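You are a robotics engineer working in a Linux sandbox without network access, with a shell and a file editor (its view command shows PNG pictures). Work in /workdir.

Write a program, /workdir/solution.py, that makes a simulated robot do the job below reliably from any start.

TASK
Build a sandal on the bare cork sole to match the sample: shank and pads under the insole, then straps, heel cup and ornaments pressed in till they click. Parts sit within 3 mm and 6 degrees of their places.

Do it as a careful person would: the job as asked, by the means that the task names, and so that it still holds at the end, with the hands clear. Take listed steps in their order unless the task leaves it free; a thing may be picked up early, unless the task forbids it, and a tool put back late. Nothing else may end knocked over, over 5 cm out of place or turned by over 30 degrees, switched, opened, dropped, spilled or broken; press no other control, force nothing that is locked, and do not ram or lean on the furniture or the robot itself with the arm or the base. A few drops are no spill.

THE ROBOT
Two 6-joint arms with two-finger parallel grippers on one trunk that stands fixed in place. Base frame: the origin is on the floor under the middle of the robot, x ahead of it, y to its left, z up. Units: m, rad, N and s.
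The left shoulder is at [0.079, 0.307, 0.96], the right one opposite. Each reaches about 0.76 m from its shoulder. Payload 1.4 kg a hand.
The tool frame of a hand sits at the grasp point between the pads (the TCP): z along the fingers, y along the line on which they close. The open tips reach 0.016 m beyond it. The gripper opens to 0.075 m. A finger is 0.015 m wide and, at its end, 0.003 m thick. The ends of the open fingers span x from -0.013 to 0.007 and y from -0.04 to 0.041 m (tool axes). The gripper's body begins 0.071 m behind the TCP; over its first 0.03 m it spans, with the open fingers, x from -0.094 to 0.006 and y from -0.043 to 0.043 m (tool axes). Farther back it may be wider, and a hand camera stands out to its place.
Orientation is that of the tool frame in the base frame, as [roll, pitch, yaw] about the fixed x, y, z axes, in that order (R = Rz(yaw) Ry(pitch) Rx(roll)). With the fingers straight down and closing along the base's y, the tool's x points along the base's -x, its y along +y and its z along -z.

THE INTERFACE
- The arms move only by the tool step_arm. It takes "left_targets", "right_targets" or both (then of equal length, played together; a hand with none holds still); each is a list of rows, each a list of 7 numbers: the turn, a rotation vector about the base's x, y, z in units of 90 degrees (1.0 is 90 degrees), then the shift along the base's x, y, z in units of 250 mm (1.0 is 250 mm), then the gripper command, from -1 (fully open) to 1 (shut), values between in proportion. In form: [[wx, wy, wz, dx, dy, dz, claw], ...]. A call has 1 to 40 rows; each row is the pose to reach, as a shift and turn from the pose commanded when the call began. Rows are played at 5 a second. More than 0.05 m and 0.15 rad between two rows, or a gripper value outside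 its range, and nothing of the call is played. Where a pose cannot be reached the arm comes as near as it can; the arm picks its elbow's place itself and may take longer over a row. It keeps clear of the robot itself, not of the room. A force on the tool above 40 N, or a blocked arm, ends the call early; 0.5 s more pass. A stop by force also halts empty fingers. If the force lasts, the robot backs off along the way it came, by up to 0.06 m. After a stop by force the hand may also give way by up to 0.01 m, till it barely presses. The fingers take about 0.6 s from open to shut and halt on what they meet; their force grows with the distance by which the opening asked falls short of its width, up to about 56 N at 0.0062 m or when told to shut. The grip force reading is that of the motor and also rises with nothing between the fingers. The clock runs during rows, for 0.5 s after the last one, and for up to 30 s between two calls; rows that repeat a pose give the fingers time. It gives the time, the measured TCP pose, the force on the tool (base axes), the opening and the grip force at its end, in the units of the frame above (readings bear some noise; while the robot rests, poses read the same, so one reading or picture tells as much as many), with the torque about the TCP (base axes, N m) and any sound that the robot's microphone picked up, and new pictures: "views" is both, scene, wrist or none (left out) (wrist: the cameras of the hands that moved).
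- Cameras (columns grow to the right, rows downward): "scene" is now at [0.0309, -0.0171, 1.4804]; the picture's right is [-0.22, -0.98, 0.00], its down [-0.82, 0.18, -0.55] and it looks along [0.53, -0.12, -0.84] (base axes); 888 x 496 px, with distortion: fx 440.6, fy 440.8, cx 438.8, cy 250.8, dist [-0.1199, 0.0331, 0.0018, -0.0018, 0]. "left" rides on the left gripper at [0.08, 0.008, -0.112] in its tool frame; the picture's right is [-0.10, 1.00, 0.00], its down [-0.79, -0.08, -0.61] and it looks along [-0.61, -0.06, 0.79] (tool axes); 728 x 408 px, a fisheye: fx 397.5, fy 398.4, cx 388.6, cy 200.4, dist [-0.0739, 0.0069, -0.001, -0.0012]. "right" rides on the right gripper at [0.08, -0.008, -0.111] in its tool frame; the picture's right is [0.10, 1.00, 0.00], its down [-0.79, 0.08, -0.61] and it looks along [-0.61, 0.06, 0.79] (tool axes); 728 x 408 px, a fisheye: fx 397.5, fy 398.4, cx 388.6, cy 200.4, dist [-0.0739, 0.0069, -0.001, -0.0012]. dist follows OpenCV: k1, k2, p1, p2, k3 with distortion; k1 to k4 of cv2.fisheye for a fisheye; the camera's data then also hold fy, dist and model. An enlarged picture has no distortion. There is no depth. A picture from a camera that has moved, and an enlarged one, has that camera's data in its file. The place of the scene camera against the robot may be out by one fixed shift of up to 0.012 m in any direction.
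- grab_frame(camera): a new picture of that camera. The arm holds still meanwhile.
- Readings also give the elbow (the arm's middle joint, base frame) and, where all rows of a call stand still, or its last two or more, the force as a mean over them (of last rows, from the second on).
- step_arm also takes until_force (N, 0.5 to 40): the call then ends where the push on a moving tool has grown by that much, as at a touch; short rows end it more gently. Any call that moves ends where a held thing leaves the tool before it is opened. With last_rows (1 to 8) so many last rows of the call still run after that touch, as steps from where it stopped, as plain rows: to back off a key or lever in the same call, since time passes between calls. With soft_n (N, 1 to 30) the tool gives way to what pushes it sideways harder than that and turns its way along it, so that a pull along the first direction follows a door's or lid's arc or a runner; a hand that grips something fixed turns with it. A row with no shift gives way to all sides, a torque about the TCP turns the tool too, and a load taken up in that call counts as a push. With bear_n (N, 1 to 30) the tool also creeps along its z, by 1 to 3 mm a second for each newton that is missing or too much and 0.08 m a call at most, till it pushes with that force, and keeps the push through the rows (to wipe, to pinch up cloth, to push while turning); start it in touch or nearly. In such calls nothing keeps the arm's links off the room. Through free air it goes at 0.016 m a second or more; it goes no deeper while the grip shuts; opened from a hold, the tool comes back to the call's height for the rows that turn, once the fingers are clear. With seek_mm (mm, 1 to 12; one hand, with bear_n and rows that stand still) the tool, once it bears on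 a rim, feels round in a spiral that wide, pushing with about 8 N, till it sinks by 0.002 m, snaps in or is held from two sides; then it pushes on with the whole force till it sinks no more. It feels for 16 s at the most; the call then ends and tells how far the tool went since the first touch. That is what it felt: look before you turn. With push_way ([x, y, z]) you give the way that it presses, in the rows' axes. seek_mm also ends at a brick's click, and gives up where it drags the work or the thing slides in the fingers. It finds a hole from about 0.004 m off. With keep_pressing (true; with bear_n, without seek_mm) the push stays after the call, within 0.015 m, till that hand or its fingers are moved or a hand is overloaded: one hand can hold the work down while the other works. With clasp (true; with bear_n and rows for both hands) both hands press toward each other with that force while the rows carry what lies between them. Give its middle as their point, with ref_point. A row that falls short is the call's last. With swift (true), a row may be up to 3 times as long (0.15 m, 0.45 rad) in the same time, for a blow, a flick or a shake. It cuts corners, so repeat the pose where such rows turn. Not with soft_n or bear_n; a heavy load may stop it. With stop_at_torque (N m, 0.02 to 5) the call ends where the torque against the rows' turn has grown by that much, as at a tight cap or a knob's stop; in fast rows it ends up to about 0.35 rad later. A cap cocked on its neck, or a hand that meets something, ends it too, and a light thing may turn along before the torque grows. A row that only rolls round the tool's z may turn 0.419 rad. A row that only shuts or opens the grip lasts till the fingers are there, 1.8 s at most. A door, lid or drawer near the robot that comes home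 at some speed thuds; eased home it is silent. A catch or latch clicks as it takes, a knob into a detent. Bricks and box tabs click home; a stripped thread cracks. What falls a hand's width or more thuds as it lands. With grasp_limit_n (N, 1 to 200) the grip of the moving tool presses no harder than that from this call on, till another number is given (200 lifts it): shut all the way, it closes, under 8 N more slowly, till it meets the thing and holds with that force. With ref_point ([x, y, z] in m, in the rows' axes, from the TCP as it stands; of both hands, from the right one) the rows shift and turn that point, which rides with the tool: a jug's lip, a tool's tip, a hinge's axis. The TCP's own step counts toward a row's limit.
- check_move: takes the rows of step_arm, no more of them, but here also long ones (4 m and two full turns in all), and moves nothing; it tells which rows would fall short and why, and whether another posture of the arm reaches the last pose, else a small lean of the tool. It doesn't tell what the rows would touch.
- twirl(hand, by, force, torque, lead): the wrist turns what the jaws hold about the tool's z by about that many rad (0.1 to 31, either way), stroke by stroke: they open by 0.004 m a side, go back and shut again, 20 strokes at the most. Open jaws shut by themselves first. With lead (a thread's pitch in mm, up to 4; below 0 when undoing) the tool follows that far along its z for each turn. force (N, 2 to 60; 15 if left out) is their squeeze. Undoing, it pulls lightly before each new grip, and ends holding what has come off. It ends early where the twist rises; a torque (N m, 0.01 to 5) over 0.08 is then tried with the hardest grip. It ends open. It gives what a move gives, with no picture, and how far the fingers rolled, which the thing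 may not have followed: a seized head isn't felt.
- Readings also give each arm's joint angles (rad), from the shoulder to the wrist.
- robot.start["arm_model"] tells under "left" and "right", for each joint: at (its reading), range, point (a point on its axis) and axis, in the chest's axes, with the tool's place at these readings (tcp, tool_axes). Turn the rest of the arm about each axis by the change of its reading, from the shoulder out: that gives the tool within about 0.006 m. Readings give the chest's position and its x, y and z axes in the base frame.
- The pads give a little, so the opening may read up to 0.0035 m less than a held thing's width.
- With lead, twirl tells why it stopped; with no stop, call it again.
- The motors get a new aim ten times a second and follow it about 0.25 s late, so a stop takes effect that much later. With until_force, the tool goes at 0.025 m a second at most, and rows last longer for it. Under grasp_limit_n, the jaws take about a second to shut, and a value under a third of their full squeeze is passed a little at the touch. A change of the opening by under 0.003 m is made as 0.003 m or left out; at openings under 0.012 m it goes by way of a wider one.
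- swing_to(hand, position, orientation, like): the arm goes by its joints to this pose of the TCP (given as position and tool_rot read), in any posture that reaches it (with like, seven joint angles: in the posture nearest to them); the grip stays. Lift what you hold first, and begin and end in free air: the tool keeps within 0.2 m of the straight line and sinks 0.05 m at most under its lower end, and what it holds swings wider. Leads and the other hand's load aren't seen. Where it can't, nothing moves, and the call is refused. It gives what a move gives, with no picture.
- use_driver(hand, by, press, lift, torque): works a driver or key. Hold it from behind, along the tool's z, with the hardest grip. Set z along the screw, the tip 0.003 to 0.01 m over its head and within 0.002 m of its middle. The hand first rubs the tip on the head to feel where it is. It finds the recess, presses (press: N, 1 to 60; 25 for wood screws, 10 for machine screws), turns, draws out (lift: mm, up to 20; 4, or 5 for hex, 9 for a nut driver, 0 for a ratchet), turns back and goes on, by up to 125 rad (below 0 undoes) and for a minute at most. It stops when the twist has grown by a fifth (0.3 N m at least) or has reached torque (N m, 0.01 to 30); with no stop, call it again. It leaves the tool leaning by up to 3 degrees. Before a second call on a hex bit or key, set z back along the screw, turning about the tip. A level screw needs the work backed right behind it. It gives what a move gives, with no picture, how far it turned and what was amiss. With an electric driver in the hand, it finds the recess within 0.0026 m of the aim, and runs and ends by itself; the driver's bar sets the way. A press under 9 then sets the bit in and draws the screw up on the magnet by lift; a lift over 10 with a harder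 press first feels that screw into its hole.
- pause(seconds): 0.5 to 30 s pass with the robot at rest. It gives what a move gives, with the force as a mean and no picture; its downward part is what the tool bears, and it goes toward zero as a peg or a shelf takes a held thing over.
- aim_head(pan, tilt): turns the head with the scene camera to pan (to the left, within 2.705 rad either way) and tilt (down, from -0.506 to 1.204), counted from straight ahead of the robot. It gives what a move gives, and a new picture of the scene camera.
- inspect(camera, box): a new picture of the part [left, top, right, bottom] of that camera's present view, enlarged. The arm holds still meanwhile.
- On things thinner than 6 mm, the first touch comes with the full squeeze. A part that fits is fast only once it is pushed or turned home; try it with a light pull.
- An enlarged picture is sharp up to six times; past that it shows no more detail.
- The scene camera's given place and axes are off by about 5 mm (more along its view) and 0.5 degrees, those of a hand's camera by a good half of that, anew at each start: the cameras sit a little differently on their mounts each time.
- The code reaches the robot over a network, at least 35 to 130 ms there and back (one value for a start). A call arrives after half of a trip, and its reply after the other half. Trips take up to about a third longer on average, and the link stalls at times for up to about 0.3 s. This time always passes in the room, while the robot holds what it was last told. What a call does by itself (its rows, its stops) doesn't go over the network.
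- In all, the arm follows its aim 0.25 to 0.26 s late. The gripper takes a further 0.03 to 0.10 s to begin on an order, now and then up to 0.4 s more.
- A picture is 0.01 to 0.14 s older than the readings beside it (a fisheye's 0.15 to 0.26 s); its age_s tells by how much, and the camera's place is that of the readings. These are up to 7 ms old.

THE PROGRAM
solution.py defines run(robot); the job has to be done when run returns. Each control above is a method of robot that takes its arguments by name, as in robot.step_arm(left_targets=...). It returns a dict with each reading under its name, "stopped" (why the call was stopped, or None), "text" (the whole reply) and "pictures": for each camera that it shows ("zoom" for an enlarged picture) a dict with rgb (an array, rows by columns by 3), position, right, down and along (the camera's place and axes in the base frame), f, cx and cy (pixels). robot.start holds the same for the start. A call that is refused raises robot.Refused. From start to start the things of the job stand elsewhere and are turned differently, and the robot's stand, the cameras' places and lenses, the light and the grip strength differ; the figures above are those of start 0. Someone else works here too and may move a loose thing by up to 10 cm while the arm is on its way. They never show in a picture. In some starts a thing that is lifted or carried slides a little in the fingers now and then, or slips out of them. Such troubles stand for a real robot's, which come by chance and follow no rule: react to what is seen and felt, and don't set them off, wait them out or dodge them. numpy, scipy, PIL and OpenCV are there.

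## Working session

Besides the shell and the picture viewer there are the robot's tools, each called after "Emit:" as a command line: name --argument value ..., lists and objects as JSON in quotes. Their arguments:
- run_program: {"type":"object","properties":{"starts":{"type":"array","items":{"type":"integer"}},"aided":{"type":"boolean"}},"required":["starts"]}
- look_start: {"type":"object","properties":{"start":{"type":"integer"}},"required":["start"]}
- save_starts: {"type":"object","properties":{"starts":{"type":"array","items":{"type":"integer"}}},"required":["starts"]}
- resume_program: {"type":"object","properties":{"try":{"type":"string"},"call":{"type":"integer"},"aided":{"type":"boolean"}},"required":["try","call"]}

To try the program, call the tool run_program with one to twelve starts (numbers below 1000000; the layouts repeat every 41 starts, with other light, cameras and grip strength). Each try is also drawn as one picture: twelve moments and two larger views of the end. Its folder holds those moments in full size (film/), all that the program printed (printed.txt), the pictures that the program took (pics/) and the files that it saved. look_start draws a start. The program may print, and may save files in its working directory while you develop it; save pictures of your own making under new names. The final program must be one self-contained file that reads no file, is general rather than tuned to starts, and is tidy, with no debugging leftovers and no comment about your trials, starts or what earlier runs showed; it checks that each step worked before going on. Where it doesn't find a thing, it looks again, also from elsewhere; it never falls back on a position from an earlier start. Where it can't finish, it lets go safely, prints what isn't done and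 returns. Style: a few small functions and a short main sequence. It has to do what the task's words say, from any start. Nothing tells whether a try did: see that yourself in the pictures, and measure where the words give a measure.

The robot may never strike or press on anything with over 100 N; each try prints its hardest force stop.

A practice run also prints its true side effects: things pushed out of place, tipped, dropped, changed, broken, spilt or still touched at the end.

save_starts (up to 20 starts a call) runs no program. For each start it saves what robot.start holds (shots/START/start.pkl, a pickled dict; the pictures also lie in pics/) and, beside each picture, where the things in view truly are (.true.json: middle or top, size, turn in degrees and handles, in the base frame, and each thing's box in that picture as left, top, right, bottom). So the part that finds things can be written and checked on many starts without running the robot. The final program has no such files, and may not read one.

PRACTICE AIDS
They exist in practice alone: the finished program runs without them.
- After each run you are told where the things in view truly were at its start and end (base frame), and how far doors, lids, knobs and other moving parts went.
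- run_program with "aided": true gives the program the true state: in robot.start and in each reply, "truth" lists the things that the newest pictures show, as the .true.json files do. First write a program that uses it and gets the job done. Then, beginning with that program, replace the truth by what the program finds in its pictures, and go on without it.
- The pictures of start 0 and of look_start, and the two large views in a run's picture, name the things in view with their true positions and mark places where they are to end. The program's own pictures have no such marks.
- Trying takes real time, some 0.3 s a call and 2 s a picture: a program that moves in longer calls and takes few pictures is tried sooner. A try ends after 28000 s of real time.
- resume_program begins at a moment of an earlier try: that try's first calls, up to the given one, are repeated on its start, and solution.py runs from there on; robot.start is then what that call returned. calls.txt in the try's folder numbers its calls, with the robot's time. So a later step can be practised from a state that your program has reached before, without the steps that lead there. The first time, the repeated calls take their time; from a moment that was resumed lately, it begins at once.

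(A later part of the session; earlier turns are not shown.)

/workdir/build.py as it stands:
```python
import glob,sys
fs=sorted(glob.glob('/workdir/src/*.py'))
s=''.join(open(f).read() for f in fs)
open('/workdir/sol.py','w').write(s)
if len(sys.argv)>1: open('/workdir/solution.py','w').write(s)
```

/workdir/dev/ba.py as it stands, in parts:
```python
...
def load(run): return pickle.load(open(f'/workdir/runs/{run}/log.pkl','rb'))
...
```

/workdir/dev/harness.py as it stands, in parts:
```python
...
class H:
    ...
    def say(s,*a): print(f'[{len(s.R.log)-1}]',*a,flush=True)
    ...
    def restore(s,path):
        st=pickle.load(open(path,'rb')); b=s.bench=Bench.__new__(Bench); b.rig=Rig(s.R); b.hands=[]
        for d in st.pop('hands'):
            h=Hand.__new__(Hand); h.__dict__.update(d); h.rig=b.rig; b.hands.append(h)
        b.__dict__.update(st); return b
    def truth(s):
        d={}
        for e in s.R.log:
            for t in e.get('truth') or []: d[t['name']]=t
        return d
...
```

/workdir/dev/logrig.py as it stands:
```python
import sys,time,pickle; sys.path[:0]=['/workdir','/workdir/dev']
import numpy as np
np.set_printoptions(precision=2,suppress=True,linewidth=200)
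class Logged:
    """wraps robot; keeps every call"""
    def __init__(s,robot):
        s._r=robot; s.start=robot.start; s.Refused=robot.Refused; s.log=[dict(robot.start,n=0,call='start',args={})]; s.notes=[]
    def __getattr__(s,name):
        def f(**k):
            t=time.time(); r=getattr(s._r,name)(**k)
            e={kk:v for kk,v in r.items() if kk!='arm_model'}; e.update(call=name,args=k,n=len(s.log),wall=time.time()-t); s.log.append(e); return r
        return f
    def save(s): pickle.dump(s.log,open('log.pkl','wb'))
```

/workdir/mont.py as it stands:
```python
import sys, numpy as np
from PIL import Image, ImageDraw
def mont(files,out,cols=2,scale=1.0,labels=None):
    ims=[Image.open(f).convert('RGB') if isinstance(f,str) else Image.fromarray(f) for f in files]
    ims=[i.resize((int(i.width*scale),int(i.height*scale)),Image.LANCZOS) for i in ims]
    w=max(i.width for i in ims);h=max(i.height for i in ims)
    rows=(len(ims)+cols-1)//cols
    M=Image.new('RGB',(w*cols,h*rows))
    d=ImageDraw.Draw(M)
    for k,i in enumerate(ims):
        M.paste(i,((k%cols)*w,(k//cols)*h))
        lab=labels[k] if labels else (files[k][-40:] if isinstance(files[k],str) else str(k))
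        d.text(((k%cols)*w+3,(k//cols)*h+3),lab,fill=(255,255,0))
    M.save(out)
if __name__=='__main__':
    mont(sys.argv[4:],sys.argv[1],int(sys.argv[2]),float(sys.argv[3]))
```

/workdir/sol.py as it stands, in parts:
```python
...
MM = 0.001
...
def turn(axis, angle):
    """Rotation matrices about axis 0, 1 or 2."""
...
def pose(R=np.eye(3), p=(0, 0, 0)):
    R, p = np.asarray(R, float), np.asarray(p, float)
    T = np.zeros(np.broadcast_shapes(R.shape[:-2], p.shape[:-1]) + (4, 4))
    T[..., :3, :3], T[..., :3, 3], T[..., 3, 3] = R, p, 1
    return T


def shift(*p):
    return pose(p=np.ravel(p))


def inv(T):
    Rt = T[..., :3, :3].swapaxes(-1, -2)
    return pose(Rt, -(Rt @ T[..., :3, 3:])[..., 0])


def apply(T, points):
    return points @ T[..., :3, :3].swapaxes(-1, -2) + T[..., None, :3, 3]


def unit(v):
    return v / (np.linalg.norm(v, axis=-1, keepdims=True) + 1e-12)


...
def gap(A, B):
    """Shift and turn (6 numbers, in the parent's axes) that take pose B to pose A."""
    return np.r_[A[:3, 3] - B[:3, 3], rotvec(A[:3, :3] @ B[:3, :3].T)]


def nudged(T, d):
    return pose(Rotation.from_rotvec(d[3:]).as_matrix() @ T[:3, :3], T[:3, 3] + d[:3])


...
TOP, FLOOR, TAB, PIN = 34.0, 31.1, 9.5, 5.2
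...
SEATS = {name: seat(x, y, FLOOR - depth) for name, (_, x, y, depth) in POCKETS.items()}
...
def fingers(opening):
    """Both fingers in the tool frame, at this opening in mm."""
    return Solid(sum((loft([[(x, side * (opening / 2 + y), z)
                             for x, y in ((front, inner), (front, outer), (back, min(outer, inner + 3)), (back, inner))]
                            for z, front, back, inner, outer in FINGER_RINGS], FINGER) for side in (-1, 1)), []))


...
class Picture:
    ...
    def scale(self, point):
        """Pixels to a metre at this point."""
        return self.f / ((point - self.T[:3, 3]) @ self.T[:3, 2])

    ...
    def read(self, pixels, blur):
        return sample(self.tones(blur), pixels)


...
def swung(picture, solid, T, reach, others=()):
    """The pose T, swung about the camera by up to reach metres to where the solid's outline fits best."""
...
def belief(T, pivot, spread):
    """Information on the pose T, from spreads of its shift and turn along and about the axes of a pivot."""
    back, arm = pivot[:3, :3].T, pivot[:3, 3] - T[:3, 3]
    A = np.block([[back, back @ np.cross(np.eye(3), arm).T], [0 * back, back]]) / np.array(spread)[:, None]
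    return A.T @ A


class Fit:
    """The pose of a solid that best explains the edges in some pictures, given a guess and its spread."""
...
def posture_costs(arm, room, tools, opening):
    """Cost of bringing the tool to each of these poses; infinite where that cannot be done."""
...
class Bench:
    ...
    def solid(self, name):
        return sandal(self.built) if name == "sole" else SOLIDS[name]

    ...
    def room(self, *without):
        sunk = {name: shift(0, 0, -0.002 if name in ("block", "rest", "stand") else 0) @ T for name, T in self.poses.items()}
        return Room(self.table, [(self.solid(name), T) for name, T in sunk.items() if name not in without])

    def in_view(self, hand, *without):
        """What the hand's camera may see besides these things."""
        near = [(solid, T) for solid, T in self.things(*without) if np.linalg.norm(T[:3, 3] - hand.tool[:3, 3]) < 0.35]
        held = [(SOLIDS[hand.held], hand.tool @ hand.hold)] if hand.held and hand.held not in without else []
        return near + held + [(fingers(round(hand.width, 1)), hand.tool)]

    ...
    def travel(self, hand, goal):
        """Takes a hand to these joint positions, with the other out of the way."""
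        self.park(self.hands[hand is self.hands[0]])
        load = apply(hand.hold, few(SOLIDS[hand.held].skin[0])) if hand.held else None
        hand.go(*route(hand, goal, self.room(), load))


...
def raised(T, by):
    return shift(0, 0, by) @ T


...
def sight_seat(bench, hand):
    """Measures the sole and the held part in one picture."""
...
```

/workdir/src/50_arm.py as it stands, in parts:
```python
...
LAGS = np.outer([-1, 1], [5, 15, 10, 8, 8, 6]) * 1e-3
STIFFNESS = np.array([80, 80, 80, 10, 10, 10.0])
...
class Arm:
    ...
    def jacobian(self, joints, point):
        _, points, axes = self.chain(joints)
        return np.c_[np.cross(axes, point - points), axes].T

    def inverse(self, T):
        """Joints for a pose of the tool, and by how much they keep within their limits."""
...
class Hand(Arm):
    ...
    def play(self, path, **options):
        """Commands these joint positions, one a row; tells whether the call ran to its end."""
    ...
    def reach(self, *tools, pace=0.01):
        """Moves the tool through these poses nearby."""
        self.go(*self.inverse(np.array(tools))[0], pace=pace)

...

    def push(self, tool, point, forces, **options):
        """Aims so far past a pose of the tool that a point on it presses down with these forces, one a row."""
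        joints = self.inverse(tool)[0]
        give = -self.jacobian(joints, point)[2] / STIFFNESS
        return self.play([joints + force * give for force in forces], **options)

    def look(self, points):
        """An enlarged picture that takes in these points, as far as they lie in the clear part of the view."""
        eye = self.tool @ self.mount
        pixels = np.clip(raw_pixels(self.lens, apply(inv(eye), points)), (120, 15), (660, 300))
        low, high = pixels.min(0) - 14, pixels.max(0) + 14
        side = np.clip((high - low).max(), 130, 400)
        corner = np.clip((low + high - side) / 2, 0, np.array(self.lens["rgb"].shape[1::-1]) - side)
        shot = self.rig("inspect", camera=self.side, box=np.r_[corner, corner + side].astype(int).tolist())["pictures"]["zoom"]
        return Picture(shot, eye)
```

```bash
cd /workdir; cat $(ls -d runs/* | tail -1)/printed.txt | cut -c1-170 | head -60
```

```text
[3] 0 0 [-0.1 -0.8 11.5 -0.2 -0.3 -0.1] step [ 0.  12.   0.  -6.8  3.9 -1.7] miss 1.91 tilt 0.2 above 6.0
[5] 0 1 [ 2.  -0.8 11.3 -0.  -0.8  0.3] step [ 0.  11.4 -0.   0.7 -3.8  5.2] miss 0.78 tilt 0.3 above 5.8
[7] 0 2 [ 0.1 -0.9 10.9 -0.3 -0.4  0. ] step [ 0.  10.6  0.  -4.7  3.4  0.9] miss 1.42 tilt 0.3 above 5.4
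[9] 0 3 [ 1.4 -0.8 11.  -0.1 -0.7 -0. ] step [ 0.  10.9  0.  -1.4 -1.1 -0.5] miss 0.39 tilt 0.3 above 5.5
[11] 0 4 [ 1.4 -1.1 11.  -0.2 -0.6 -0. ] step [ 0.  10.9 -0.  -0.8  0.2 -0.2] miss 0.21 tilt 0.2 above 5.5
[13] DOWN [-0.5  0.1  5.   0.2 -0.2  0. ] [-0.1  1.2  6.  -0.1 -0.1 -0. ] [[ -5.4 -19.5  -9.3  -7.5  -7.1  -5.3]
 [  4.8  14.2   9.1   3.5   5.4   4. ]]
[16] 1 0 [-2.1  0.8  8.9  0.5  0.3  0.2] step [  0.    7.2   0.  -12.8   2.9   3.4] miss 3.56 tilt 0.4 above 3.4
[18] 1 1 [ 0.4 -0.9  8.9  0.1 -0.5 -0.2] step [ 0.   6.7  0.  -1.8  2.8 -3.4] miss 0.71 tilt 0.5 above 3.4
[20] 1 2 [ 1.4 -1.6 10.1 -0.  -0.6  0.1] step [0.  8.9 0.  1.8 1.9 1.6] miss 0.60 tilt 0.5 above 4.6
[22] 1 3 [ 1.8 -0.4 10.6  0.4 -0.7  0.2] step [ 0.  10.   0.  -0.4 -4.5  1.9] miss 0.90 tilt 0.6 above 5.1
[24] 1 4 [ 2.1 -0.2 10.9  0.5 -0.8  0.1] step [ 0.  10.8  0.  -0.7 -5.9  0.8] miss 1.17 tilt 0.6 above 5.4
[26] 1 5 [ 1.6 -1.8 11.1  0.  -0.6 -0.1] step [ 0.  10.9  0.   1.4  2.4 -1.5] miss 0.64 tilt 0.6 above 5.6
[28] 1 6 [ 1.3 -1.6 10.2  0.  -0.4  0.1] step [0.  9.1 0.  1.8 2.1 2.5] miss 0.64 tilt 0.5 above 4.7
[30] 1 7 [ 1.3 -1.7 10.2 -0.  -0.4  0.1] step [ 0.   9.  -0.   1.9  2.3  2.6] miss 0.70 tilt 0.5 above 4.7
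[33] DOWN [ 0.3 -0.6  5.3  0.4 -0.3 -0.1] [ 1.   0.   5.9  0.4 -0.3 -0. ] [[ -5.6 -21.1  -7.7  -8.2  -6.7  -3.1]
 [  3.9  16.5   0.8   4.1   3.2   2.5]]
[36] 2 0 [ 0.2 -1.2 10.2 -0.2 -0.3 -0.1] step [ 0.   9.1  0.  -3.1  4.8 -0.7] miss 1.25 tilt 0.3 above 4.7
[38] 2 1 [ 1.  -1.  10.  -0.  -0.5 -0. ] step [ 0.   8.8  0.  -0.9  0.8 -0.4] miss 0.28 tilt 0.3 above 4.5
[40] DOWN [ 0.3 -0.   4.9  0.2 -0.2 -0. ] [ 0.2 -0.1  5.2 -0.4 -0.2  0. ] [[ -3.3 -24.2  -3.7  -8.5  -7.6  -3.4]
 [  3.8  14.3   2.8   1.2   2.2   2.3]]
[43] 3 0 [ 0.5  0.4 12.4  0.7 -0.1 -0. ] step [ 0.  14.1 -0.  -9.1 -3.2 -0.9] miss 2.36 tilt 0.7 above 6.9
[45] 3 1 [ 1.6 -0.8 11.1  0.4 -0.2 -0. ] step [ 0.  11.1  0.  -1.2 -1.7 -0.8] miss 0.44 tilt 0.8 above 5.6
[47] 3 2 [ 2.6 -1.  11.9  0.6 -0.6  0.1] step [ 0.  12.6 -0.   1.3 -4.4  0.1] miss 0.93 tilt 0.9 above 6.4
[49] 3 3 [ 1.1 -1.2 11.2  0.3 -0.1 -0.1] step [ 0.  11.2  0.  -1.8  1.6 -1.4] miss 0.56 tilt 0.8 above 5.7
[51] 3 4 [ 1.2 -1.  11.   0.3 -0.1  0.2] step [ 0.  10.7  0.  -1.1 -0.3  4. ] miss 0.55 tilt 0.7 above 5.5
[53] 3 5 [ 1.6 -1.2 11.1  0.3 -0.2  0.1] step [ 0.  11.   0.   0.  -0.6  0.9] miss 0.11 tilt 0.8 above 5.6
[55] DOWN [0.9 0.3 4.7 0.6 0.2 0.1] [ 0.5 -0.   5.3 -0.1  0.1  0.1] [[ -3.7 -22.2  -4.8  -7.5  -9.5  -2.4]
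 [  3.7  15.8   4.1   1.3   1.1   2.1]]
[58] 4 0 [-0.3  0.5 10.8  0.6 -0.1 -0.1] step [ 0.  11.   0.  -9.9 -1.1 -1.8] miss 2.50 tilt 0.6 above 5.3
[60] 4 1 [ 0.2 -0.2  9.9  0.4 -0.2 -0. ] step [ 0.   8.8  0.  -5.   0.2  0. ] miss 1.27 tilt 0.6 above 4.4
[62] 4 2 [ 2.7 -1.5 10.8  0.4 -0.8  0.1] step [ 0.  10.2  0.   4.7 -2.5  1.5] miss 1.30 tilt 0.8 above 5.3
[64] 4 3 [ 1.1 -1.6 10.3  0.2 -0.3 -0.1] step [ 0.   9.2  0.   0.5  3.  -0.3] miss 0.61 tilt 0.7 above 4.8
[66] 4 4 [ 1.1 -1.6 10.1  0.1 -0.3 -0. ] step [0.  8.9 0.  0.9 3.4 0.1] miss 0.70 tilt 0.6 above 4.6
[68] 4 5 [ 0.7 -0.9 11.   0.2 -0.1 -0. ] step [ 0.  10.8  0.  -3.1  1.7  0.2] miss 0.88 tilt 0.6 above 5.5
[70] 4 6 [ 2.  -0.7 12.   0.5 -0.3  0.1] step [ 0.  12.9  0.  -1.3 -3.6  0.5] miss 0.77 tilt 0.8 above 6.5
[72] 4 7 [ 3.7 -2.2 12.1  0.2 -0.8 -0. ] step [ 0.  12.4  0.   7.4 -2.6 -1.1] miss 2.02 tilt 0.8 above 6.6
[75] DOWN [ 0.1 -0.4  5.7  0.8  0.1 -0.1] [ 0.5 -0.7  5.7  0.5  0.3 -0.1] [[ -3.7 -14.6 -14.2  -0.9  -8.1  -3.9]
 [  2.7  19.6  -1.3   7.2   4.1   1. ]]
[78] 5 0 [-0.8 -0.6 12.4 -0.2 -0.2 -0.1] step [  0.   14.    0.  -10.9   5.2  -1.3] miss 3.00 tilt 0.3 above 6.9
[80] 5 1 [ 0.3 -0.2 11.4  0.  -0.6  0.2] step [ 0.  11.8  0.  -6.5 -0.5  3.4] miss 1.88 tilt 0.4 above 5.9
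[82] 5 2 [ 1.1 -1.5 12.  -0.3 -0.6  0. ] step [ 0.  12.8  0.  -2.   2.6  0.7] miss 0.76 tilt 0.3 above 6.5
[84] 5 3 [ 3.7 -2.8 12.9 -0.4 -1.2  0.1] step [ 0.  13.9  0.   8.4 -0.3  0.9] miss 2.11 tilt 0.4 above 7.4
[86] 5 4 [ 2.4 -1.1 12.8  0.1 -1.  -0.1] step [ 0.  14.3  0.  -0.5 -2.4 -3.2] miss 0.62 tilt 0.5 above 7.3
[88] 5 5 [ 1.8 -1.9 12.9 -0.3 -0.7 -0.2] step [ 0.  14.4  0.  -0.2  2.7 -3.2] miss 0.55 tilt 0.3 above 7.4
[90] 5 6 [ 1.9 -2.1 13.  -0.4 -0.5 -0.1] step [ 0.  14.6 -0.   0.7  2.8 -0.5] miss 0.58 tilt 0.3 above 7.5
[92] 5 7 [ 1.6 -1.4 12.9 -0.2 -0.3  0. ] step [ 0.  14.5  0.  -1.8  0.4  0.3] miss 0.49 tilt 0.3 above 7.4
[95] DOWN [ 0.2 -0.8  5.2  0.2  0.3 -0. ] [ 0.5 -0.3  6.   0.3  0.3  0.1] [[ -2.3 -15.9 -12.6  -4.2  -5.6  -4.8]
 [  2.5  22.4  -3.4   4.4   6.6  -0.6]]
[98] 6 0 [ 0.5  0.5  9.5  0.2 -0.3  0.1] step [ 0.   8.3  0.  -5.4 -3.8  0.7] miss 1.57 tilt 0.2 above 4.0
[100] 6 1 [ 1.  -0.2  7.9  0.  -0.4  0.1] step [ 0.   4.8 -0.   0.  -2.3  0.5] miss 0.45 tilt 0.1 above 2.4
[102] 6 2 [ 0.9 -0.1  7.8  0.1 -0.4  0.1] step [ 0.   4.7 -0.  -0.5 -2.6  0.5] miss 0.52 tilt 0.2 above 2.3
[104] 6 3 [ 0.8 -0.1  7.7  0.  -0.4  0.1] step [ 0.   4.5  0.  -0.5 -2.4  0.5] miss 0.48 tilt 0.2 above 2.2
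[106] 6 4 [ 0.7 -0.1  7.7  0.  -0.4  0.1] step [ 0.   4.3  0.  -0.6 -2.3  0.6] miss 0.48 tilt 0.2 above 2.2
[108] 6 5 [ 0.7  0.   7.6  0.  -0.4  0.1] step [ 0.   4.3  0.  -0.9 -2.4  0.6] miss 0.53 tilt 0.1 above 2.1
[110] 6 6 [-0.3 -0.5  8.8 -0.  -0.1 -0.2] step [ 0.   6.6  0.  -4.6  3.5 -2.3] miss 1.36 tilt 0.2 above 3.3
[112] 6 7 [-0.1 -1.2  8.2 -0.4 -0.4  0.1] step [ 0.   5.2  0.  -0.8  4.9  2.1] miss 1.07 tilt 0.4 above 2.7
[115] DOWN [-0.1 -0.9  5.7 -0.3 -0.4 -0.1] [ 0.  -1.4  6.  -0.5 -0.4 -0. ] [[ -0.9 -20.   -7.   -2.8  -4.7  -2.9]
 [  3.1  20.4  -2.3   1.9   7.5   1.7]]
[118] 7 0 [-0.2  0.1 10.1  0.1 -0.1  0.1] step [ 0.   9.4 -0.  -7.2 -0.1  1.2] miss 1.92 tilt 0.2 above 4.6
```

```bash
cd /workdir; python3 - <<'E'
p='src/50_arm.py'; s=open(p).read()
old=s[s.index("    def push(self, tool"):s.index("    def look(self")]
new='''    def push(self, tool, point, wrench, rows=2):
        """Aims so far past a pose of the tool that it bears with this force and torque on a point."""
        joints = self.inverse(tool)[0]
        aim = joints + self.lags.mean(0) + self.jacobian(joints, point).T @ wrench / STIFFNESS
        self.play(list(np.linspace(self.aim + self.offsets, aim, rows + 1)[1:]) + [aim] * 2)

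'''
s=s.replace(old,new)
open(p,'w').write(s)
E
python3 build.py
cat > solution.py <<'E'
import sys; sys.path[:0]=['/workdir','/workdir/dev']
from harness import *
def run(robot):
    h=H(robot); D=[]
    try:
        b=h.restore('/workdir/runs/018_start1/state17.pkl'); twin=pickle.load(open('/workdir/runs/018_start1/twin.pkl','rb'))
        for x in b.hands: x.lags=LAGS
        hand=b.hands[0]; name='shank'; sol.trace=lambda *a:None
        seat=lambda up: raised(b.poses['sole']@SEATS[name]@twin,up)
        tool=lambda up: seat(up)@inv(hand.hold)
        err=lambda: gap(hand.tool@hand.hold,seat(0))*U
        for k,o in enumerate([(0,0),(1.5,0),(0,1.5),(-1.5,-1.5),(0,0)]):
            S=shift(o[0]*MM,o[1]*MM,0)
            hand.reach(tool(.025)); hand.reach(S@tool(.011)); sight_seat(b,hand)
            lags=hand.lags; hand.reach(S@tool(.004),pace=.003); hand.lags=lags
            drag=.5; Lr=.04; last=None
            for i in range(14):
                sight_seat(b,hand); T=hand.tool@hand.hold; off=gap(seat(.006),T)
                h.say(k,i,err(),f'drag {drag:.1f}',h.truth()['cork sole']['centre'])
                if off[2]>1.2*MM: break
                e=np.array([off[0],off[1],Lr*off[5]]); way=unit(e)
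                if last is not None: drag+= .4 if np.linalg.norm(e-last)<.5*MM else -.2
                last=e
                hand.push(tool(.004),T[:3,3],[drag*way[0],drag*way[1],-4,0,0,drag*Lr*way[2]])
    finally: h.R.save()
E
```

```text
(no output)
```

Emit:
resume_program --try "018_start1" --call 65 --aided true

```text
start 1: the program ran to its end; ended at 312 s after 160 calls; force stops 0; side effects: sd sole is still touched; sd shank is still touched; picture: runs/022_start1/film.png
truly, at the start (base frame, m): cork sole middle [0.469, -0.041, 0.757], turned -180.0 degrees; shoe shank middle [0.551, 0.269, 0.755], turned 153.0 degrees; heel pad middle [0.648, 0.252, 0.744], turned 70.0 degrees; forefoot pad middle [0.463, 0.159, 0.744], turned -9.0 degrees; leather insole middle [0.344, 0.203, 0.756], turned 174.0 degrees; heel cup middle [0.467, -0.251, 0.763], turned 175.0 degrees; toe strap middle [0.341, -0.083, 0.749], turned 13.0 degrees; wide strap middle [0.309, -0.253, 0.757], turned -78.0 degrees; instep strap middle [0.621, -0.466, 0.753], turned -133.0 degrees; small dome stud middle [0.367, -0.228, 0.747], turned -10.0 degrees; sandal buckle middle [0.601, -0.367, 0.762], turned 178.0 degrees; large dome stud middle [0.514, -0.439, 0.747], turned -109.0 degrees; insole rest middle [0.344, 0.204, 0.747], turned -96.0 degrees; vacuum flask middle [0.4, -0.82, 1.086], turned 0.0 degrees; ornament stand middle [0.564, -0.366, 0.749], turned -92.0 degrees; shank block middle [0.551, 0.269, 0.746], turned -117.0 degrees
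truly, at the end (base frame, m): cork sole middle [0.477, -0.038, 0.757], turned 180.0 degrees; shoe shank middle [0.464, -0.026, 0.774], turned -1.0 degrees; forefoot pad middle [0.463, 0.159, 0.744], turned -9.0 degrees; leather insole middle [0.344, 0.203, 0.756], turned 174.0 degrees; heel cup middle [0.467, -0.251, 0.763], turned 175.0 degrees; toe strap middle [0.341, -0.083, 0.749], turned 13.0 degrees; wide strap middle [0.309, -0.253, 0.757], turned -78.0 degrees; instep strap middle [0.621, -0.466, 0.753], turned -133.0 degrees; small dome stud middle [0.367, -0.228, 0.747], turned -10.0 degrees; sandal buckle middle [0.601, -0.367, 0.762], turned 178.0 degrees; large dome stud middle [0.514, -0.439, 0.747], turned -109.0 degrees; finished sandal middle [0.614, 0.021, 0.795], turned 174.0 degrees; insole rest middle [0.344, 0.204, 0.747], turned -96.0 degrees; sample sign middle [0.64, -0.255, 0.765], turned -90.0 degrees; ornament stand middle [0.564, -0.366, 0.749], turned -92.0 degrees
7.3  0.6 -0.2 -0.1] drag 1.5 [0.469, -0.041, 0.757]
[87] 2 9 [-0.3  0.5  7.3  0.6 -0.2 -0.1] drag 1.3 [0.469, -0.041, 0.757]
[89] 2 10 [ 0.  -1.   6.8  0.  -0.4 -0. ] drag 1.7 [0.469, -0.041, 0.757]
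[91] 2 11 [ 0.  -0.8  6.9  0.1 -0.4 -0. ] drag 1.5 [0.469, -0.041, 0.757]
[93] 2 12 [ 0.  -0.7  6.9  0.1 -0.5  0. ] drag 1.9 [0.469, -0.041, 0.757]
[95] 2 13 [-0.4  1.6  7.1  0.7 -0.1  0.1] drag 2.3 [0.469, -0.041, 0.757]
[101] 3 0 [-1.9  0.8  6.3  0.6 -0.1  0.5] drag 0.5 [0.469, -0.041, 0.757]
[103] 3 1 [-1.7  0.8  6.4  0.7  0.1  0.4] drag 0.5 [0.469, -0.041, 0.757]
[105] 3 2 [-1.6  0.8  6.3  0.6  0.1  0.3] drag 0.9 [0.469, -0.041, 0.757]
[107] 3 3 [-1.6  0.8  6.3  0.6  0.1  0.3] drag 1.3 [0.469, -0.041, 0.757]
[109] 3 4 [-1.6  0.8  6.4  0.7  0.1  0.2] drag 1.7 [0.469, -0.041, 0.757]
[111] 3 5 [-1.6  0.8  6.4  0.7  0.1  0.2] drag 2.1 [0.469, -0.041, 0.757]
[113] 3 6 [-1.6  0.8  6.4  0.6  0.2  0.2] drag 2.5 [0.469, -0.041, 0.757]
[115] 3 7 [-1.6  0.7  6.3  0.6  0.2  0.2] drag 2.9 [0.469, -0.041, 0.757]
[117] 3 8 [-1.6  0.7  6.3  0.6  0.2  0.2] drag 3.3 [0.469, -0.041, 0.757]
[119] 3 9 [-1.6  0.5  6.3  0.6 -0.   0.3] drag 3.7 [0.47, -0.041, 0.757]
[121] 3 10 [-1.6  0.4  6.4  0.6 -0.3  0.2] drag 4.1 [0.471, -0.041, 0.757]
[123] 3 11 [22.4 -2.9  7.1  0.1 -4.6  0.3] drag 4.5 [0.471, -0.041, 0.757]
[125] 3 12 [-1.   2.9  7.1  0.6  1.2  0.4] drag 4.3 [0.471, -0.041, 0.757]
[127] 3 13 [-1.6 -2.6  7.   0.6  0.6  0.1] drag 4.1 [0.472, -0.042, 0.757]
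[133] 4 0 [-2.6 -1.8  6.8  0.4  0.4 -0.3] drag 0.5 [0.472, -0.042, 0.757]
[135] 4 1 [-2.4 -1.7  6.8  0.4  0.2 -0.2] drag 0.5 [0.472, -0.042, 0.757]
[137] 4 2 [-2.3 -1.6  6.8  0.4  0.2 -0.1] drag 0.9 [0.472, -0.042, 0.757]
[139] 4 3 [-2.2 -1.5  6.9  0.4  0.3 -0.1] drag 1.3 [0.472, -0.042, 0.757]
[141] 4 4 [-2.  -1.4  6.9  0.4  0.3  0. ] drag 1.7 [0.472, -0.041, 0.757]
[143] 4 5 [-1.8 -1.2  6.9  0.4  0.2  0.1] drag 2.1 [0.472, -0.041, 0.757]
[145] 4 6 [-1.6 -1.1  6.9  0.4  0.2  0.1] drag 2.5 [0.472, -0.041, 0.757]
[147] 4 7 [-1.6 -1.   6.9  0.5  0.2  0.1] drag 2.9 [0.472, -0.041, 0.757]
[149] 4 8 [-1.6 -1.   6.9  0.5  0.2  0.2] drag 3.3 [0.472, -0.041, 0.757]
[151] 4 9 [-1.6 -1.   7.   0.4  0.2  0.2] drag 3.7 [0.472, -0.041, 0.757]
[153] 4 10 [-1.6 -1.   6.9  0.5  0.2  0.2] drag 4.1 [0.472, -0.041, 0.757]
[155] 4 11 [-1.6 -1.   6.9  0.5  0.2  0.2] drag 4.5 [0.472, -0.041, 0.757]
[157] 4 12 [-1.6 -0.9  6.9  0.4  0.1  0.2] drag 4.9 [0.473, -0.041, 0.757]
[159] 4 13 [14.6  9.3  6.4  0.7 -2.4  1.9] drag 5.3 [0.476, -0.038, 0.757]
```

```bash
cd /workdir; cat runs/022_start1/printed.txt | cut -c1-100 | head -40;  python3 mont.py v/m.png 3 0.7 $(ls runs/022_start1/pics/*zoom*.png | sed -n '3p;12p;60p')
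```

```text
[5] 0 0 [-1.3  1.3  6.2  0.1  0.4  0.3] drag 0.5 [0.469, -0.041, 0.757]
[7] 0 1 [-1.1  1.4  6.8  1.   0.4  0.2] drag 0.5 [0.469, -0.041, 0.757]
[9] 0 2 [-0.8  1.4  6.8  1.1  0.2  0.2] drag 0.9 [0.469, -0.041, 0.757]
[11] 0 3 [-0.6  1.3  6.9  0.8  0.1  0.1] drag 1.3 [0.469, -0.041, 0.757]
[13] 0 4 [-0.5  1.4  7.1  0.7 -0.   0.1] drag 1.7 [0.469, -0.041, 0.757]
[15] 0 5 [ 0.   0.1  7.1  0.3 -0.2  0.1] drag 2.1 [0.469, -0.041, 0.757]
[17] 0 6 [ 0.  -0.1  6.9  0.2 -0.3  0.1] drag 1.9 [0.469, -0.041, 0.757]
[19] 0 7 [-0.3  1.3  7.5  0.6 -0.2 -0. ] drag 2.3 [0.469, -0.041, 0.757]
[21] 0 8 [ 0.6 -2.1  6.5 -0.4 -0.3  0.1] drag 2.1 [0.469, -0.041, 0.757]
[23] 0 9 [-0.2  1.3  7.3  0.  -0.  -0. ] drag 1.9 [0.469, -0.041, 0.757]
[25] 0 10 [ 0.2 -0.7  6.6  0.1  0.   0. ] drag 1.7 [0.469, -0.041, 0.757]
[27] 0 11 [ 0.1 -0.7  6.5 -0.1 -0.2  0.1] drag 1.5 [0.469, -0.041, 0.757]
[29] 0 12 [ 0.1 -0.7  6.5 -0.1 -0.2  0. ] drag 1.9 [0.469, -0.041, 0.757]
[31] 0 13 [ 0.1 -0.1  6.7  0.1 -0.1  0. ] drag 2.3 [0.469, -0.041, 0.757]
[37] 1 0 [ 1.2  0.8  6.8  0.  -0.1  0.3] drag 0.5 [0.469, -0.041, 0.757]
[39] 1 1 [ 0.7  0.3  6.3 -0.2  0.1  0.3] drag 0.5 [0.469, -0.041, 0.757]
[41] 1 2 [ 0.6  0.2  6.1 -0.3  0.1  0.2] drag 0.3 [0.469, -0.041, 0.757]
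[43] 1 3 [ 0.5  0.2  6.  -0.3  0.2  0.2] drag 0.7 [0.469, -0.041, 0.757]
[45] 1 4 [ 0.5  0.1  6.  -0.3  0.3  0.2] drag 1.1 [0.469, -0.041, 0.757]
[47] 1 5 [ 0.4  0.2  6.  -0.2  0.3  0.2] drag 1.5 [0.469, -0.041, 0.757]
[49] 1 6 [ 0.3  0.2  6.1 -0.2  0.2  0.1] drag 1.9 [0.469, -0.041, 0.757]
[51] 1 7 [-0.4  0.6  7.1  0.3  0.3 -0.1] drag 2.3 [0.469, -0.041, 0.757]
[53] 1 8 [ 0.9 -1.3  6.8 -0.2 -0.4  0.1] drag 2.1 [0.469, -0.041, 0.757]
[55] 1 9 [ 0.9 -1.5  6.5 -0.2 -0.4  0.1] drag 1.9 [0.469, -0.041, 0.757]
[57] 1 10 [-0.9  1.4  6.8  0.7  0.2 -0.1] drag 2.3 [0.469, -0.041, 0.757]
[59] 1 11 [ 0.1  0.6  6.7  0.3 -0.1 -0. ] drag 2.1 [0.469, -0.041, 0.757]
[61] 1 12 [ 0.1  0.   6.5  0.  -0.1  0. ] drag 1.9 [0.469, -0.041, 0.757]
[63] 1 13 [0.  0.3 6.8 0.2 0.  0.1] drag 1.7 [0.469, -0.041, 0.757]
[69] 2 0 [-2.6  1.2  6.9  0.5  0.3 -0.2] drag 0.5 [0.469, -0.041, 0.757]
[71] 2 1 [-2.   1.1  6.8  0.8  0.2 -0.2] drag 0.5 [0.469, -0.041, 0.757]
[73] 2 2 [-1.9  1.1  6.8  0.8  0.3 -0.2] drag 0.3 [0.469, -0.041, 0.757]
[75] 2 3 [-1.8  1.1  6.8  0.9  0.2 -0.2] drag 0.7 [0.469, -0.041, 0.757]
[77] 2 4 [-1.6  0.9  6.8  0.9  0.1 -0.2] drag 1.1 [0.469, -0.041, 0.757]
[79] 2 5 [-1.4  0.8  6.8  0.9 -0.  -0.2] drag 1.5 [0.469, -0.041, 0.757]
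[81] 2 6 [-0.3  0.7  7.3  1.  -0.4 -0.2] drag 1.9 [0.469, -0.041, 0.757]
[83] 2 7 [ 1.  -1.3  6.9  0.1 -0.6  0. ] drag 1.7 [0.469, -0.041, 0.757]
[85] 2 8 [-0.3  0.5  7.3  0.6 -0.2 -0.1] drag 1.5 [0.469, -0.041, 0.757]
[87] 2 9 [-0.3  0.5  7.3  0.6 -0.2 -0.1] drag 1.3 [0.469, -0.041, 0.757]
[89] 2 10 [ 0.  -1.   6.8  0.  -0.4 -0. ] drag 1.7 [0.469, -0.041, 0.757]
[91] 2 11 [ 0.  -0.8  6.9  0.1 -0.4 -0. ] drag 1.5 [0.469, -0.041, 0.757]
```

View /workdir/v/m.png

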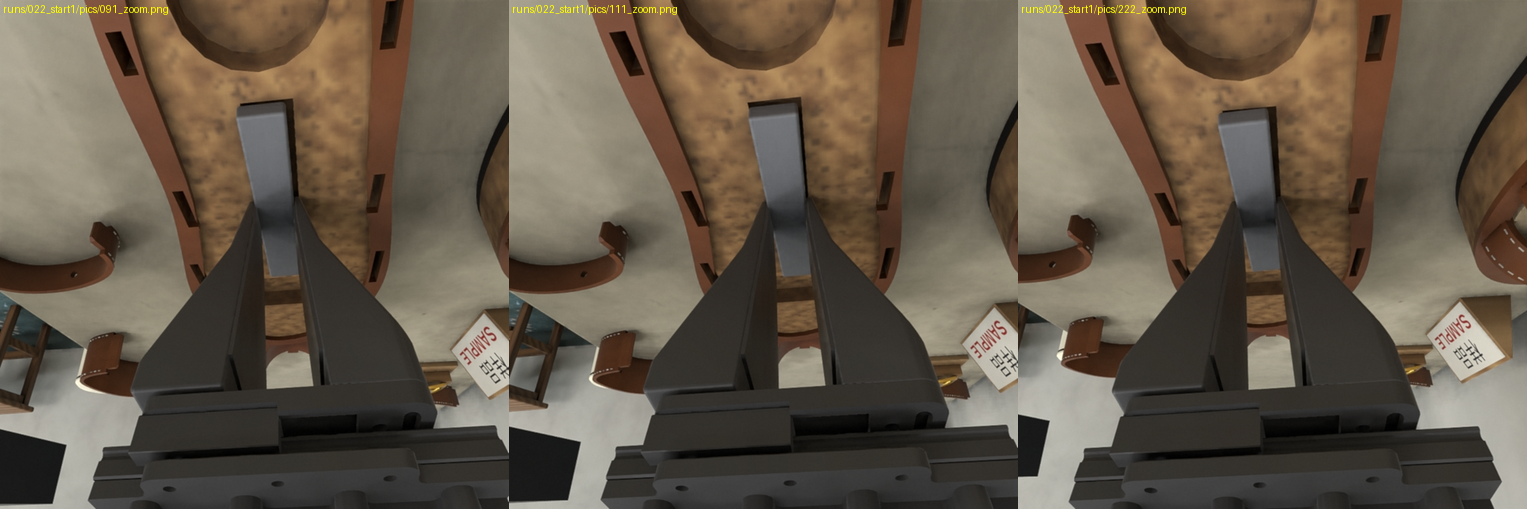

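```bash
cd /workdir; cat > solution.py <<'E'
import sys; sys.path[:0]=['/workdir','/workdir/dev']
from harness import *
def run(robot):
    h=H(robot); D=[]
    try:
        b=h.restore('/workdir/runs/018_start1/state17.pkl'); twin=pickle.load(open('/workdir/runs/018_start1/twin.pkl','rb'))
        for x in b.hands: x.lags=LAGS
        hand=b.hands[0]; name='shank'; sol.trace=lambda *a:None
        seat=lambda up: raised(b.poses['sole']@SEATS[name]@twin,up)
        tool=lambda up,d=np.zeros(6): nudged(seat(up),d)@inv(hand.hold)
        err=lambda: gap(hand.tool@hand.hold,seat(0))*U
        def see(*a): sight_seat(b,hand); h.say(*a,err(),h.truth()['cork sole']['centre'])
        for k,(sx,sy) in enumerate([(-1,1),(1,-1),(-1,-1),(1,1)]):
            t=np.array([0,0,0,-sy*1.5/57.3,sx*6/57.3,0]); o=np.array([-sx*2*MM,-sy*2*MM,0,0,0,0])
            hand.reach(tool(.025,t+o)); see(k,'high'); hand.reach(tool(.011,t+o)); see(k,'hover')
            lags=hand.lags; hand.reach(tool(.003,t+o),pace=.003); hand.lags=lags; see(k,'landed')
            for drag in (.7,1.4,2):
                hand.push(tool(.004,t-o),seat(.006)[:3,3],[drag*sx,drag*sy,-2.5,0,0,0]); see(k,'drag',drag)
            hand.push(tool(.003),seat(.006)[:3,3],[.5*sx,.5*sy,-4,0,0,0],4); see(k,'level')
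            hand.push(tool(.003),seat(.006)[:3,3],[0,0,-6,0,0,0],2); see(k,'press')
            hand.push(tool(.003),seat(.006)[:3,3],[0,0,0,0,0,0],2)
    finally: h.R.save()
E
```

```text
(no output)
```

Emit:
resume_program --try "018_start1" --call 65 --aided true

```text
start 1: the program ran to its end; ended at 218 s after 68 calls; force stops 0; side effects: sd sole is still touched; sd shank is still touched; picture: runs/023_start1/film.png
truly, at the start (base frame, m): cork sole middle [0.469, -0.041, 0.757], turned -180.0 degrees; shoe shank middle [0.551, 0.269, 0.755], turned 153.0 degrees; heel pad middle [0.648, 0.252, 0.744], turned 70.0 degrees; forefoot pad middle [0.463, 0.159, 0.744], turned -9.0 degrees; leather insole middle [0.344, 0.203, 0.756], turned 174.0 degrees; heel cup middle [0.467, -0.251, 0.763], turned 175.0 degrees; toe strap middle [0.341, -0.083, 0.749], turned 13.0 degrees; wide strap middle [0.309, -0.253, 0.757], turned -78.0 degrees; instep strap middle [0.621, -0.466, 0.753], turned -133.0 degrees; small dome stud middle [0.367, -0.228, 0.747], turned -10.0 degrees; sandal buckle middle [0.601, -0.367, 0.762], turned 178.0 degrees; large dome stud middle [0.514, -0.439, 0.747], turned -109.0 degrees; insole rest middle [0.344, 0.204, 0.747], turned -96.0 degrees; vacuum flask middle [0.4, -0.82, 1.086], turned 0.0 degrees; ornament stand middle [0.564, -0.366, 0.749], turned -92.0 degrees; shank block middle [0.551, 0.269, 0.746], turned -117.0 degrees
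truly, at the end (base frame, m): cork sole middle [0.473, -0.035, 0.757], turned -180.0 degrees; shoe shank middle [0.473, -0.017, 0.774], turned 1.0 degrees; forefoot pad middle [0.463, 0.159, 0.744], turned -9.0 degrees; leather insole middle [0.344, 0.203, 0.756], turned 174.0 degrees; heel cup middle [0.467, -0.251, 0.763], turned 175.0 degrees; toe strap middle [0.341, -0.083, 0.749], turned 13.0 degrees; wide strap middle [0.309, -0.253, 0.757], turned -78.0 degrees; instep strap middle [0.621, -0.466, 0.753], turned -133.0 degrees; small dome stud middle [0.367, -0.228, 0.747], turned -10.0 degrees; sandal buckle middle [0.601, -0.367, 0.762], turned 178.0 degrees; large dome stud middle [0.514, -0.439, 0.747], turned -109.0 degrees; finished sandal middle [0.614, 0.021, 0.795], turned 174.0 degrees; insole rest middle [0.344, 0.204, 0.747], turned -96.0 degrees; shank block middle [0.551, 0.269, 0.746], turned -117.0 degrees; sample sign middle [0.64, -0.255, 0.765], turned -90.0 degrees; ornament stand middle [0.564, -0.366, 0.749], turned -92.0 degrees
[2] 0 high [-0.6 -1.4 21.6 -0.9 -5.7 -0.2] [0.469, -0.041, 0.757]
[4] 0 hover [-0.4 -2.2 11.4 -1.2 -5.8 -0.2] [0.469, -0.041, 0.757]
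[6] 0 landed [ 2.4 -3.   6.9 -1.2 -6.2  0. ] [0.469, -0.041, 0.757]
[8] 0 drag 0.7 [ 1.9 -2.6  6.1 -0.6 -7.1  0.1] [0.469, -0.041, 0.757]
[10] 0 drag 1.4 [ 1.8 -2.4  6.  -0.7 -7.  -0. ] [0.469, -0.041, 0.757]
[12] 0 drag 2 [ 1.8 -2.2  5.8 -0.8 -7.3  0.1] [0.469, -0.041, 0.757]
[14] 0 level [ 1.7  0.9  6.1  0.7 -0.5 -0.1] [0.467, -0.039, 0.757]
[16] 0 press [ 1.8  1.3  6.3  0.8 -0.4 -0.1] [0.467, -0.039, 0.757]
[19] 1 high [-1.8  1.7 23.9  1.4  5.7 -0.3] [0.467, -0.039, 0.757]
[21] 1 hover [-2.   2.2  9.3  1.7  6.1  0.1] [0.467, -0.039, 0.757]
[23] 1 landed [-0.3  1.2  6.9  1.3  5.5  0.1] [0.467, -0.039, 0.757]
[25] 1 drag 0.7 [ 1.5 -0.5  7.2  1.6  6.  -0. ] [0.467, -0.039, 0.757]
[27] 1 drag 1.4 [ 9.2 -6.6  6.8  0.2  4.3 -0.3] [0.467, -0.039, 0.757]
[29] 1 drag 2 [ 14.3 -10.7   6.9  -0.5   3.2  -0.3] [0.467, -0.039, 0.757]
[31] 1 level [ 14.2 -10.1   5.9  -0.8  -2.4  -0.3] [0.467, -0.039, 0.757]
[33] 1 press [13.4 -9.3  5.8 -0.7 -3.1 -0.4] [0.467, -0.039, 0.757]
[36] 2 high [ 2.9  4.2 25.4  2.4 -5.7  0.3] [0.467, -0.039, 0.757]
[38] 2 hover [ 2.6  1.3 14.1  1.3 -6.5 -0.1] [0.467, -0.039, 0.757]
[40] 2 landed [ 1.4  2.   7.   1.6 -6.   0. ] [0.467, -0.039, 0.757]
[42] 2 drag 0.7 [ 1.2  2.   7.1  1.4 -5.6  0.5] [0.467, -0.039, 0.757]
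[44] 2 drag 1.4 [-0.7 -0.4  7.5  1.2 -6.   0.5] [0.467, -0.039, 0.757]
[46] 2 drag 2 [-6.8 -7.2  7.5  0.3 -5.2 -0.3] [0.467, -0.039, 0.757]
[48] 2 level [-9.4 -9.1  6.6  0.2  0.5 -0.8] [0.467, -0.039, 0.757]
[50] 2 press [-9.2 -8.9  6.4  0.4  1.7 -0.7] [0.467, -0.039, 0.757]
[53] 3 high [-3.4 -0.5 20.8  0.3  5.8  0.4] [0.467, -0.039, 0.757]
[55] 3 hover [-2.6 -1.6  8.8 -1.6  5.8 -0.1] [0.467, -0.039, 0.757]
[57] 3 landed [-1.7 -1.6  6.8 -0.6  5.9  0.2] [0.467, -0.039, 0.757]
[59] 3 drag 0.7 [-1.6  1.9  6.4 -0.6  6.3  0.3] [0.468, -0.039, 0.757]
[61] 3 drag 1.4 [-1.6  3.   6.3 -0.2  6.3  0.4] [0.47, -0.037, 0.757]
[63] 3 drag 2 [-1.5  3.2  6.5 -0.2  6.3  0.5] [0.473, -0.035, 0.757]
[65] 3 level [-1.5  3.   6.7 -0.3  2.2  0.4] [0.473, -0.035, 0.757]
[67] 3 press [-1.5  1.7  6.9  0.4  1.2  0.4] [0.473, -0.035, 0.757]
```

```bash
cd /workdir; python3 - <<'E'
import sys; sys.path[:0]=['/workdir','/workdir/dev']
from harness import *
np.set_printoptions(precision=2)
st=pickle.load(open('runs/018_start1/state17.pkl','rb')); hold=st['hands'][0]['hold']; G=inv(hold)
print(G[:3,:3],G[:3,3]*1e3)
P=apply(G,fingers(13).points)*1e3; print(P[np.argsort(P[:,2])[:4]])
for x in(-13,-9,-7.5,-5.4,6,7): print(x,apply(G,np.array([[x,0,16]])*MM)*1e3)
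E
python3 mont.py v/m.png 3 0.7 $(ls runs/023_start1/pics/*zoom*.png | sed -n '7p;12p;32p')
```

```text
[[-0.    1.   -0.  ]
 [ 0.94  0.   -0.33]
 [-0.33 -0.   -0.94]] [ 0.05  4.84 18.73]
[[ 9.23  5.32  2.1 ]
 [ 6.63  5.32  2.1 ]
 [-6.57  5.31  2.12]
 [-9.17  5.31  2.13]]
-13 [[  0.05 -12.76   7.99]]
-9 [[ 0.04 -8.99  6.66]]
-7.5 [[ 0.04 -7.58  6.16]]
-5.4 [[ 0.04 -5.6   5.45]]
6 [[0.02 5.15 1.64]]
7 [[0.02 6.09 1.31]]
```

View /workdir/v/m.png

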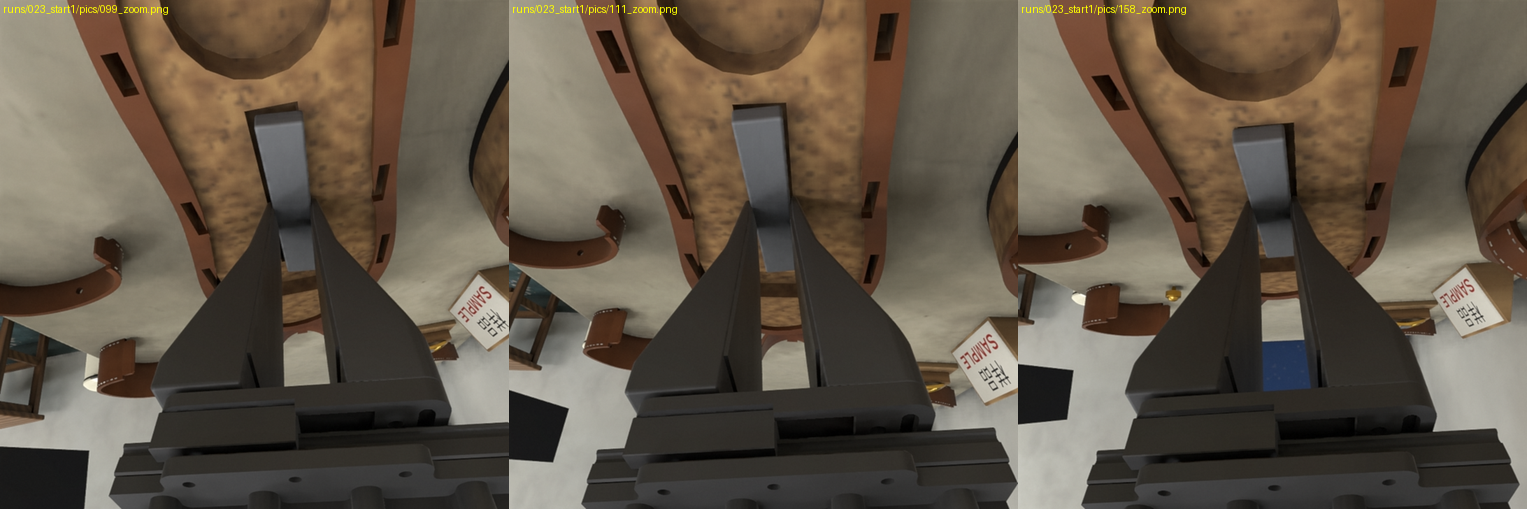

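```bash
cd /workdir; cat > solution.py <<'E'
import sys; sys.path[:0]=['/workdir','/workdir/dev']
from harness import *
def see_sole(b,hand,at):
    around=at+np.array(list(itertools.product((-.055,.055),(-.06,.06),(0,))))
    p=hand.look(around); T,others=b.poses['sole'],b.in_view(hand,'sole')
    reaches=np.maximum(np.array([4,2.5,1.5,.8,.5])*MM*p.scale(at),3)
    f=Fit([(p,others)],b.solid('sole'),T,belief(T,shift(at),[.004,.004,.002,.01,.01,.02]),reaches,swung(p,b.solid('sole'),T,.008,others[-1:]),1500); b.poses['sole']=f.T; return f,p
def run(robot):
    h=H(robot)
    try:
        b=h.restore('/workdir/runs/016_start1/state48.pkl')
        for x in b.hands: x.held=x.hold=None; x.lags=LAGS
        for hand in b.hands:
          for lean in (-25,0,20,40):
            at=apply(b.poses['sole'],np.array([[20,-5,FLOOR]])*MM)[0]
            tools=np.array([pose(turn(2,a)@turn(1,np.pi+np.radians(lean)),at) for a in np.radians(np.arange(0,360,10))])
            tools=np.array([raised(T,at[2]-apply(T,fingers(0).points)[:,2].min()) for T in tools]); 
            tip=apply(tools,np.array([[0,0,.016]]))[:,0]; tools[:,:2,3]-=tip[:,:2]-at[:2]
            c=posture_costs(hand,b.room(),raised(tools,.01),0)
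            if np.isinf(c.min()): h.say('cannot',hand.side,lean); continue
            T=tools[c.argmin()]; hand.opening=0
            b.travel(hand,hand.inverse(raised(T,.02))[0]); z0=b.poses['sole'][2,3]; see_sole(b,hand,at); T=raised(T,b.poses['sole'][2,3]-z0)
            lags=hand.lags; hand.reach(raised(T,.005),raised(T,-.005),pace=.003); hand.lags=lags
            out=[]
            for F in (0,3):
                if F: hand.push(hand.tool,at,[0,0,-F,0,0,0])
                f,p=see_sole(b,hand,at); G=inv(b.poses['sole'])@hand.tool
                out.append(apply(G,fingers(0).points)[:,2].min()*1e3-FLOOR)
                ff=Fit([(p,())],fingers(round(hand.width,1)),hand.tool,[.002]*3+[.005]*3,(8,5,3,3))
            h.say(hand.side,lean,'tip over floor',np.array(out),'q',round(f.quality,2),'tool z axis',G[:3,2].round(2),'x',G[2,0].round(2),'finger fit',(inv(hand.tool)@ff.T)[:3,3]*1e3,round(ff.quality,2))
            hand.reach(raised(hand.tool,.02))
    finally: h.R.save()
E
```

```text
(no output)
```

Emit:
resume_program --try "016_start1" --call 48 --aided true

```text
start 1: the program ran to its end; ended at 240 s after 65 calls; force stops 0; side effects: none; picture: runs/024_start1/film.png
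truly, at the start (base frame, m): cork sole middle [0.469, -0.041, 0.757], turned -180.0 degrees; shoe shank middle [0.551, 0.269, 0.755], turned 153.0 degrees; heel pad middle [0.648, 0.252, 0.744], turned 70.0 degrees; forefoot pad middle [0.463, 0.159, 0.744], turned -9.0 degrees; leather insole middle [0.344, 0.203, 0.756], turned 174.0 degrees; heel cup middle [0.467, -0.251, 0.763], turned 175.0 degrees; toe strap middle [0.341, -0.083, 0.749], turned 13.0 degrees; wide strap middle [0.309, -0.253, 0.757], turned -78.0 degrees; instep strap middle [0.621, -0.466, 0.753], turned -133.0 degrees; small dome stud middle [0.367, -0.228, 0.747], turned -10.0 degrees; sandal buckle middle [0.601, -0.367, 0.762], turned 178.0 degrees; large dome stud middle [0.514, -0.439, 0.747], turned -109.0 degrees; insole rest middle [0.344, 0.204, 0.747], turned -96.0 degrees; vacuum flask middle [0.4, -0.82, 1.086], turned 0.0 degrees; ornament stand middle [0.564, -0.366, 0.749], turned -92.0 degrees; shank block middle [0.551, 0.269, 0.746], turned -117.0 degrees
truly, at the end (base frame, m): cork sole middle [0.469, -0.041, 0.757], turned 180.0 degrees; shoe shank middle [0.551, 0.269, 0.755], turned 153.0 degrees; heel pad middle [0.648, 0.252, 0.744], turned 70.0 degrees; forefoot pad middle [0.463, 0.159, 0.744], turned -9.0 degrees; leather insole middle [0.344, 0.203, 0.756], turned 174.0 degrees; heel cup middle [0.467, -0.251, 0.763], turned 175.0 degrees; toe strap middle [0.341, -0.083, 0.749], turned 13.0 degrees; wide strap middle [0.309, -0.253, 0.757], turned -78.0 degrees; instep strap middle [0.621, -0.466, 0.753], turned -133.0 degrees; small dome stud middle [0.367, -0.228, 0.747], turned -10.0 degrees; sandal buckle middle [0.601, -0.367, 0.762], turned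 178.0 degrees; large dome stud middle [0.514, -0.439, 0.747], turned -109.0 degrees; finished sandal middle [0.614, 0.021, 0.795], turned 174.0 degrees; sample sign middle [0.64, -0.255, 0.765], turned -90.0 degrees; shank block middle [0.551, 0.269, 0.746], turned -117.0 degrees; ornament stand middle [0.564, -0.366, 0.749], turned -92.0 degrees
[9] left -25 tip over floor [2.5 2.4] q 0.91 tool z axis [-0.3  0.3 -0.9] x -0.42 finger fit [-2.1 -0.1  0.4] 0.29
[17] left 0 tip over floor [1.1 1.1] q 0.87 tool z axis [-0.  0. -1.] x -0.0 finger fit [-2.  -0.2  0.4] 0.3
[24] left 20 tip over floor [2.3 2.4] q 0.82 tool z axis [ 0.1  0.3 -0.9] x 0.33 finger fit [-2.  -0.2  0.3] 0.25
[31] left 40 tip over floor [7.8 7.5] q 0.85 tool z axis [ 0.2  0.6 -0.8] x 0.63 finger fit [-2.1 -0.2  0.6] 0.19
[41] right -25 tip over floor [2.4 2.4] q 0.88 tool z axis [-0.4 -0.2 -0.9] x -0.42 finger fit [-2.2  0.1  0.4] 0.35
[48] right 0 tip over floor [1.3 1.3] q 0.9 tool z axis [-0.  0. -1.] x 0.01 finger fit [-2.3  0.1  0.5] 0.33
[56] right 20 tip over floor [2.3 2.3] q 0.85 tool z axis [ 0.1 -0.3 -0.9] x 0.34 finger fit [-2.   0.2  0.4] 0.39
[64] right 40 tip over floor [3. 3.] q 0.93 tool z axis [-0.5  0.4 -0.8] x 0.65 finger fit [-2.1  0.1  0.4] 0.31
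```

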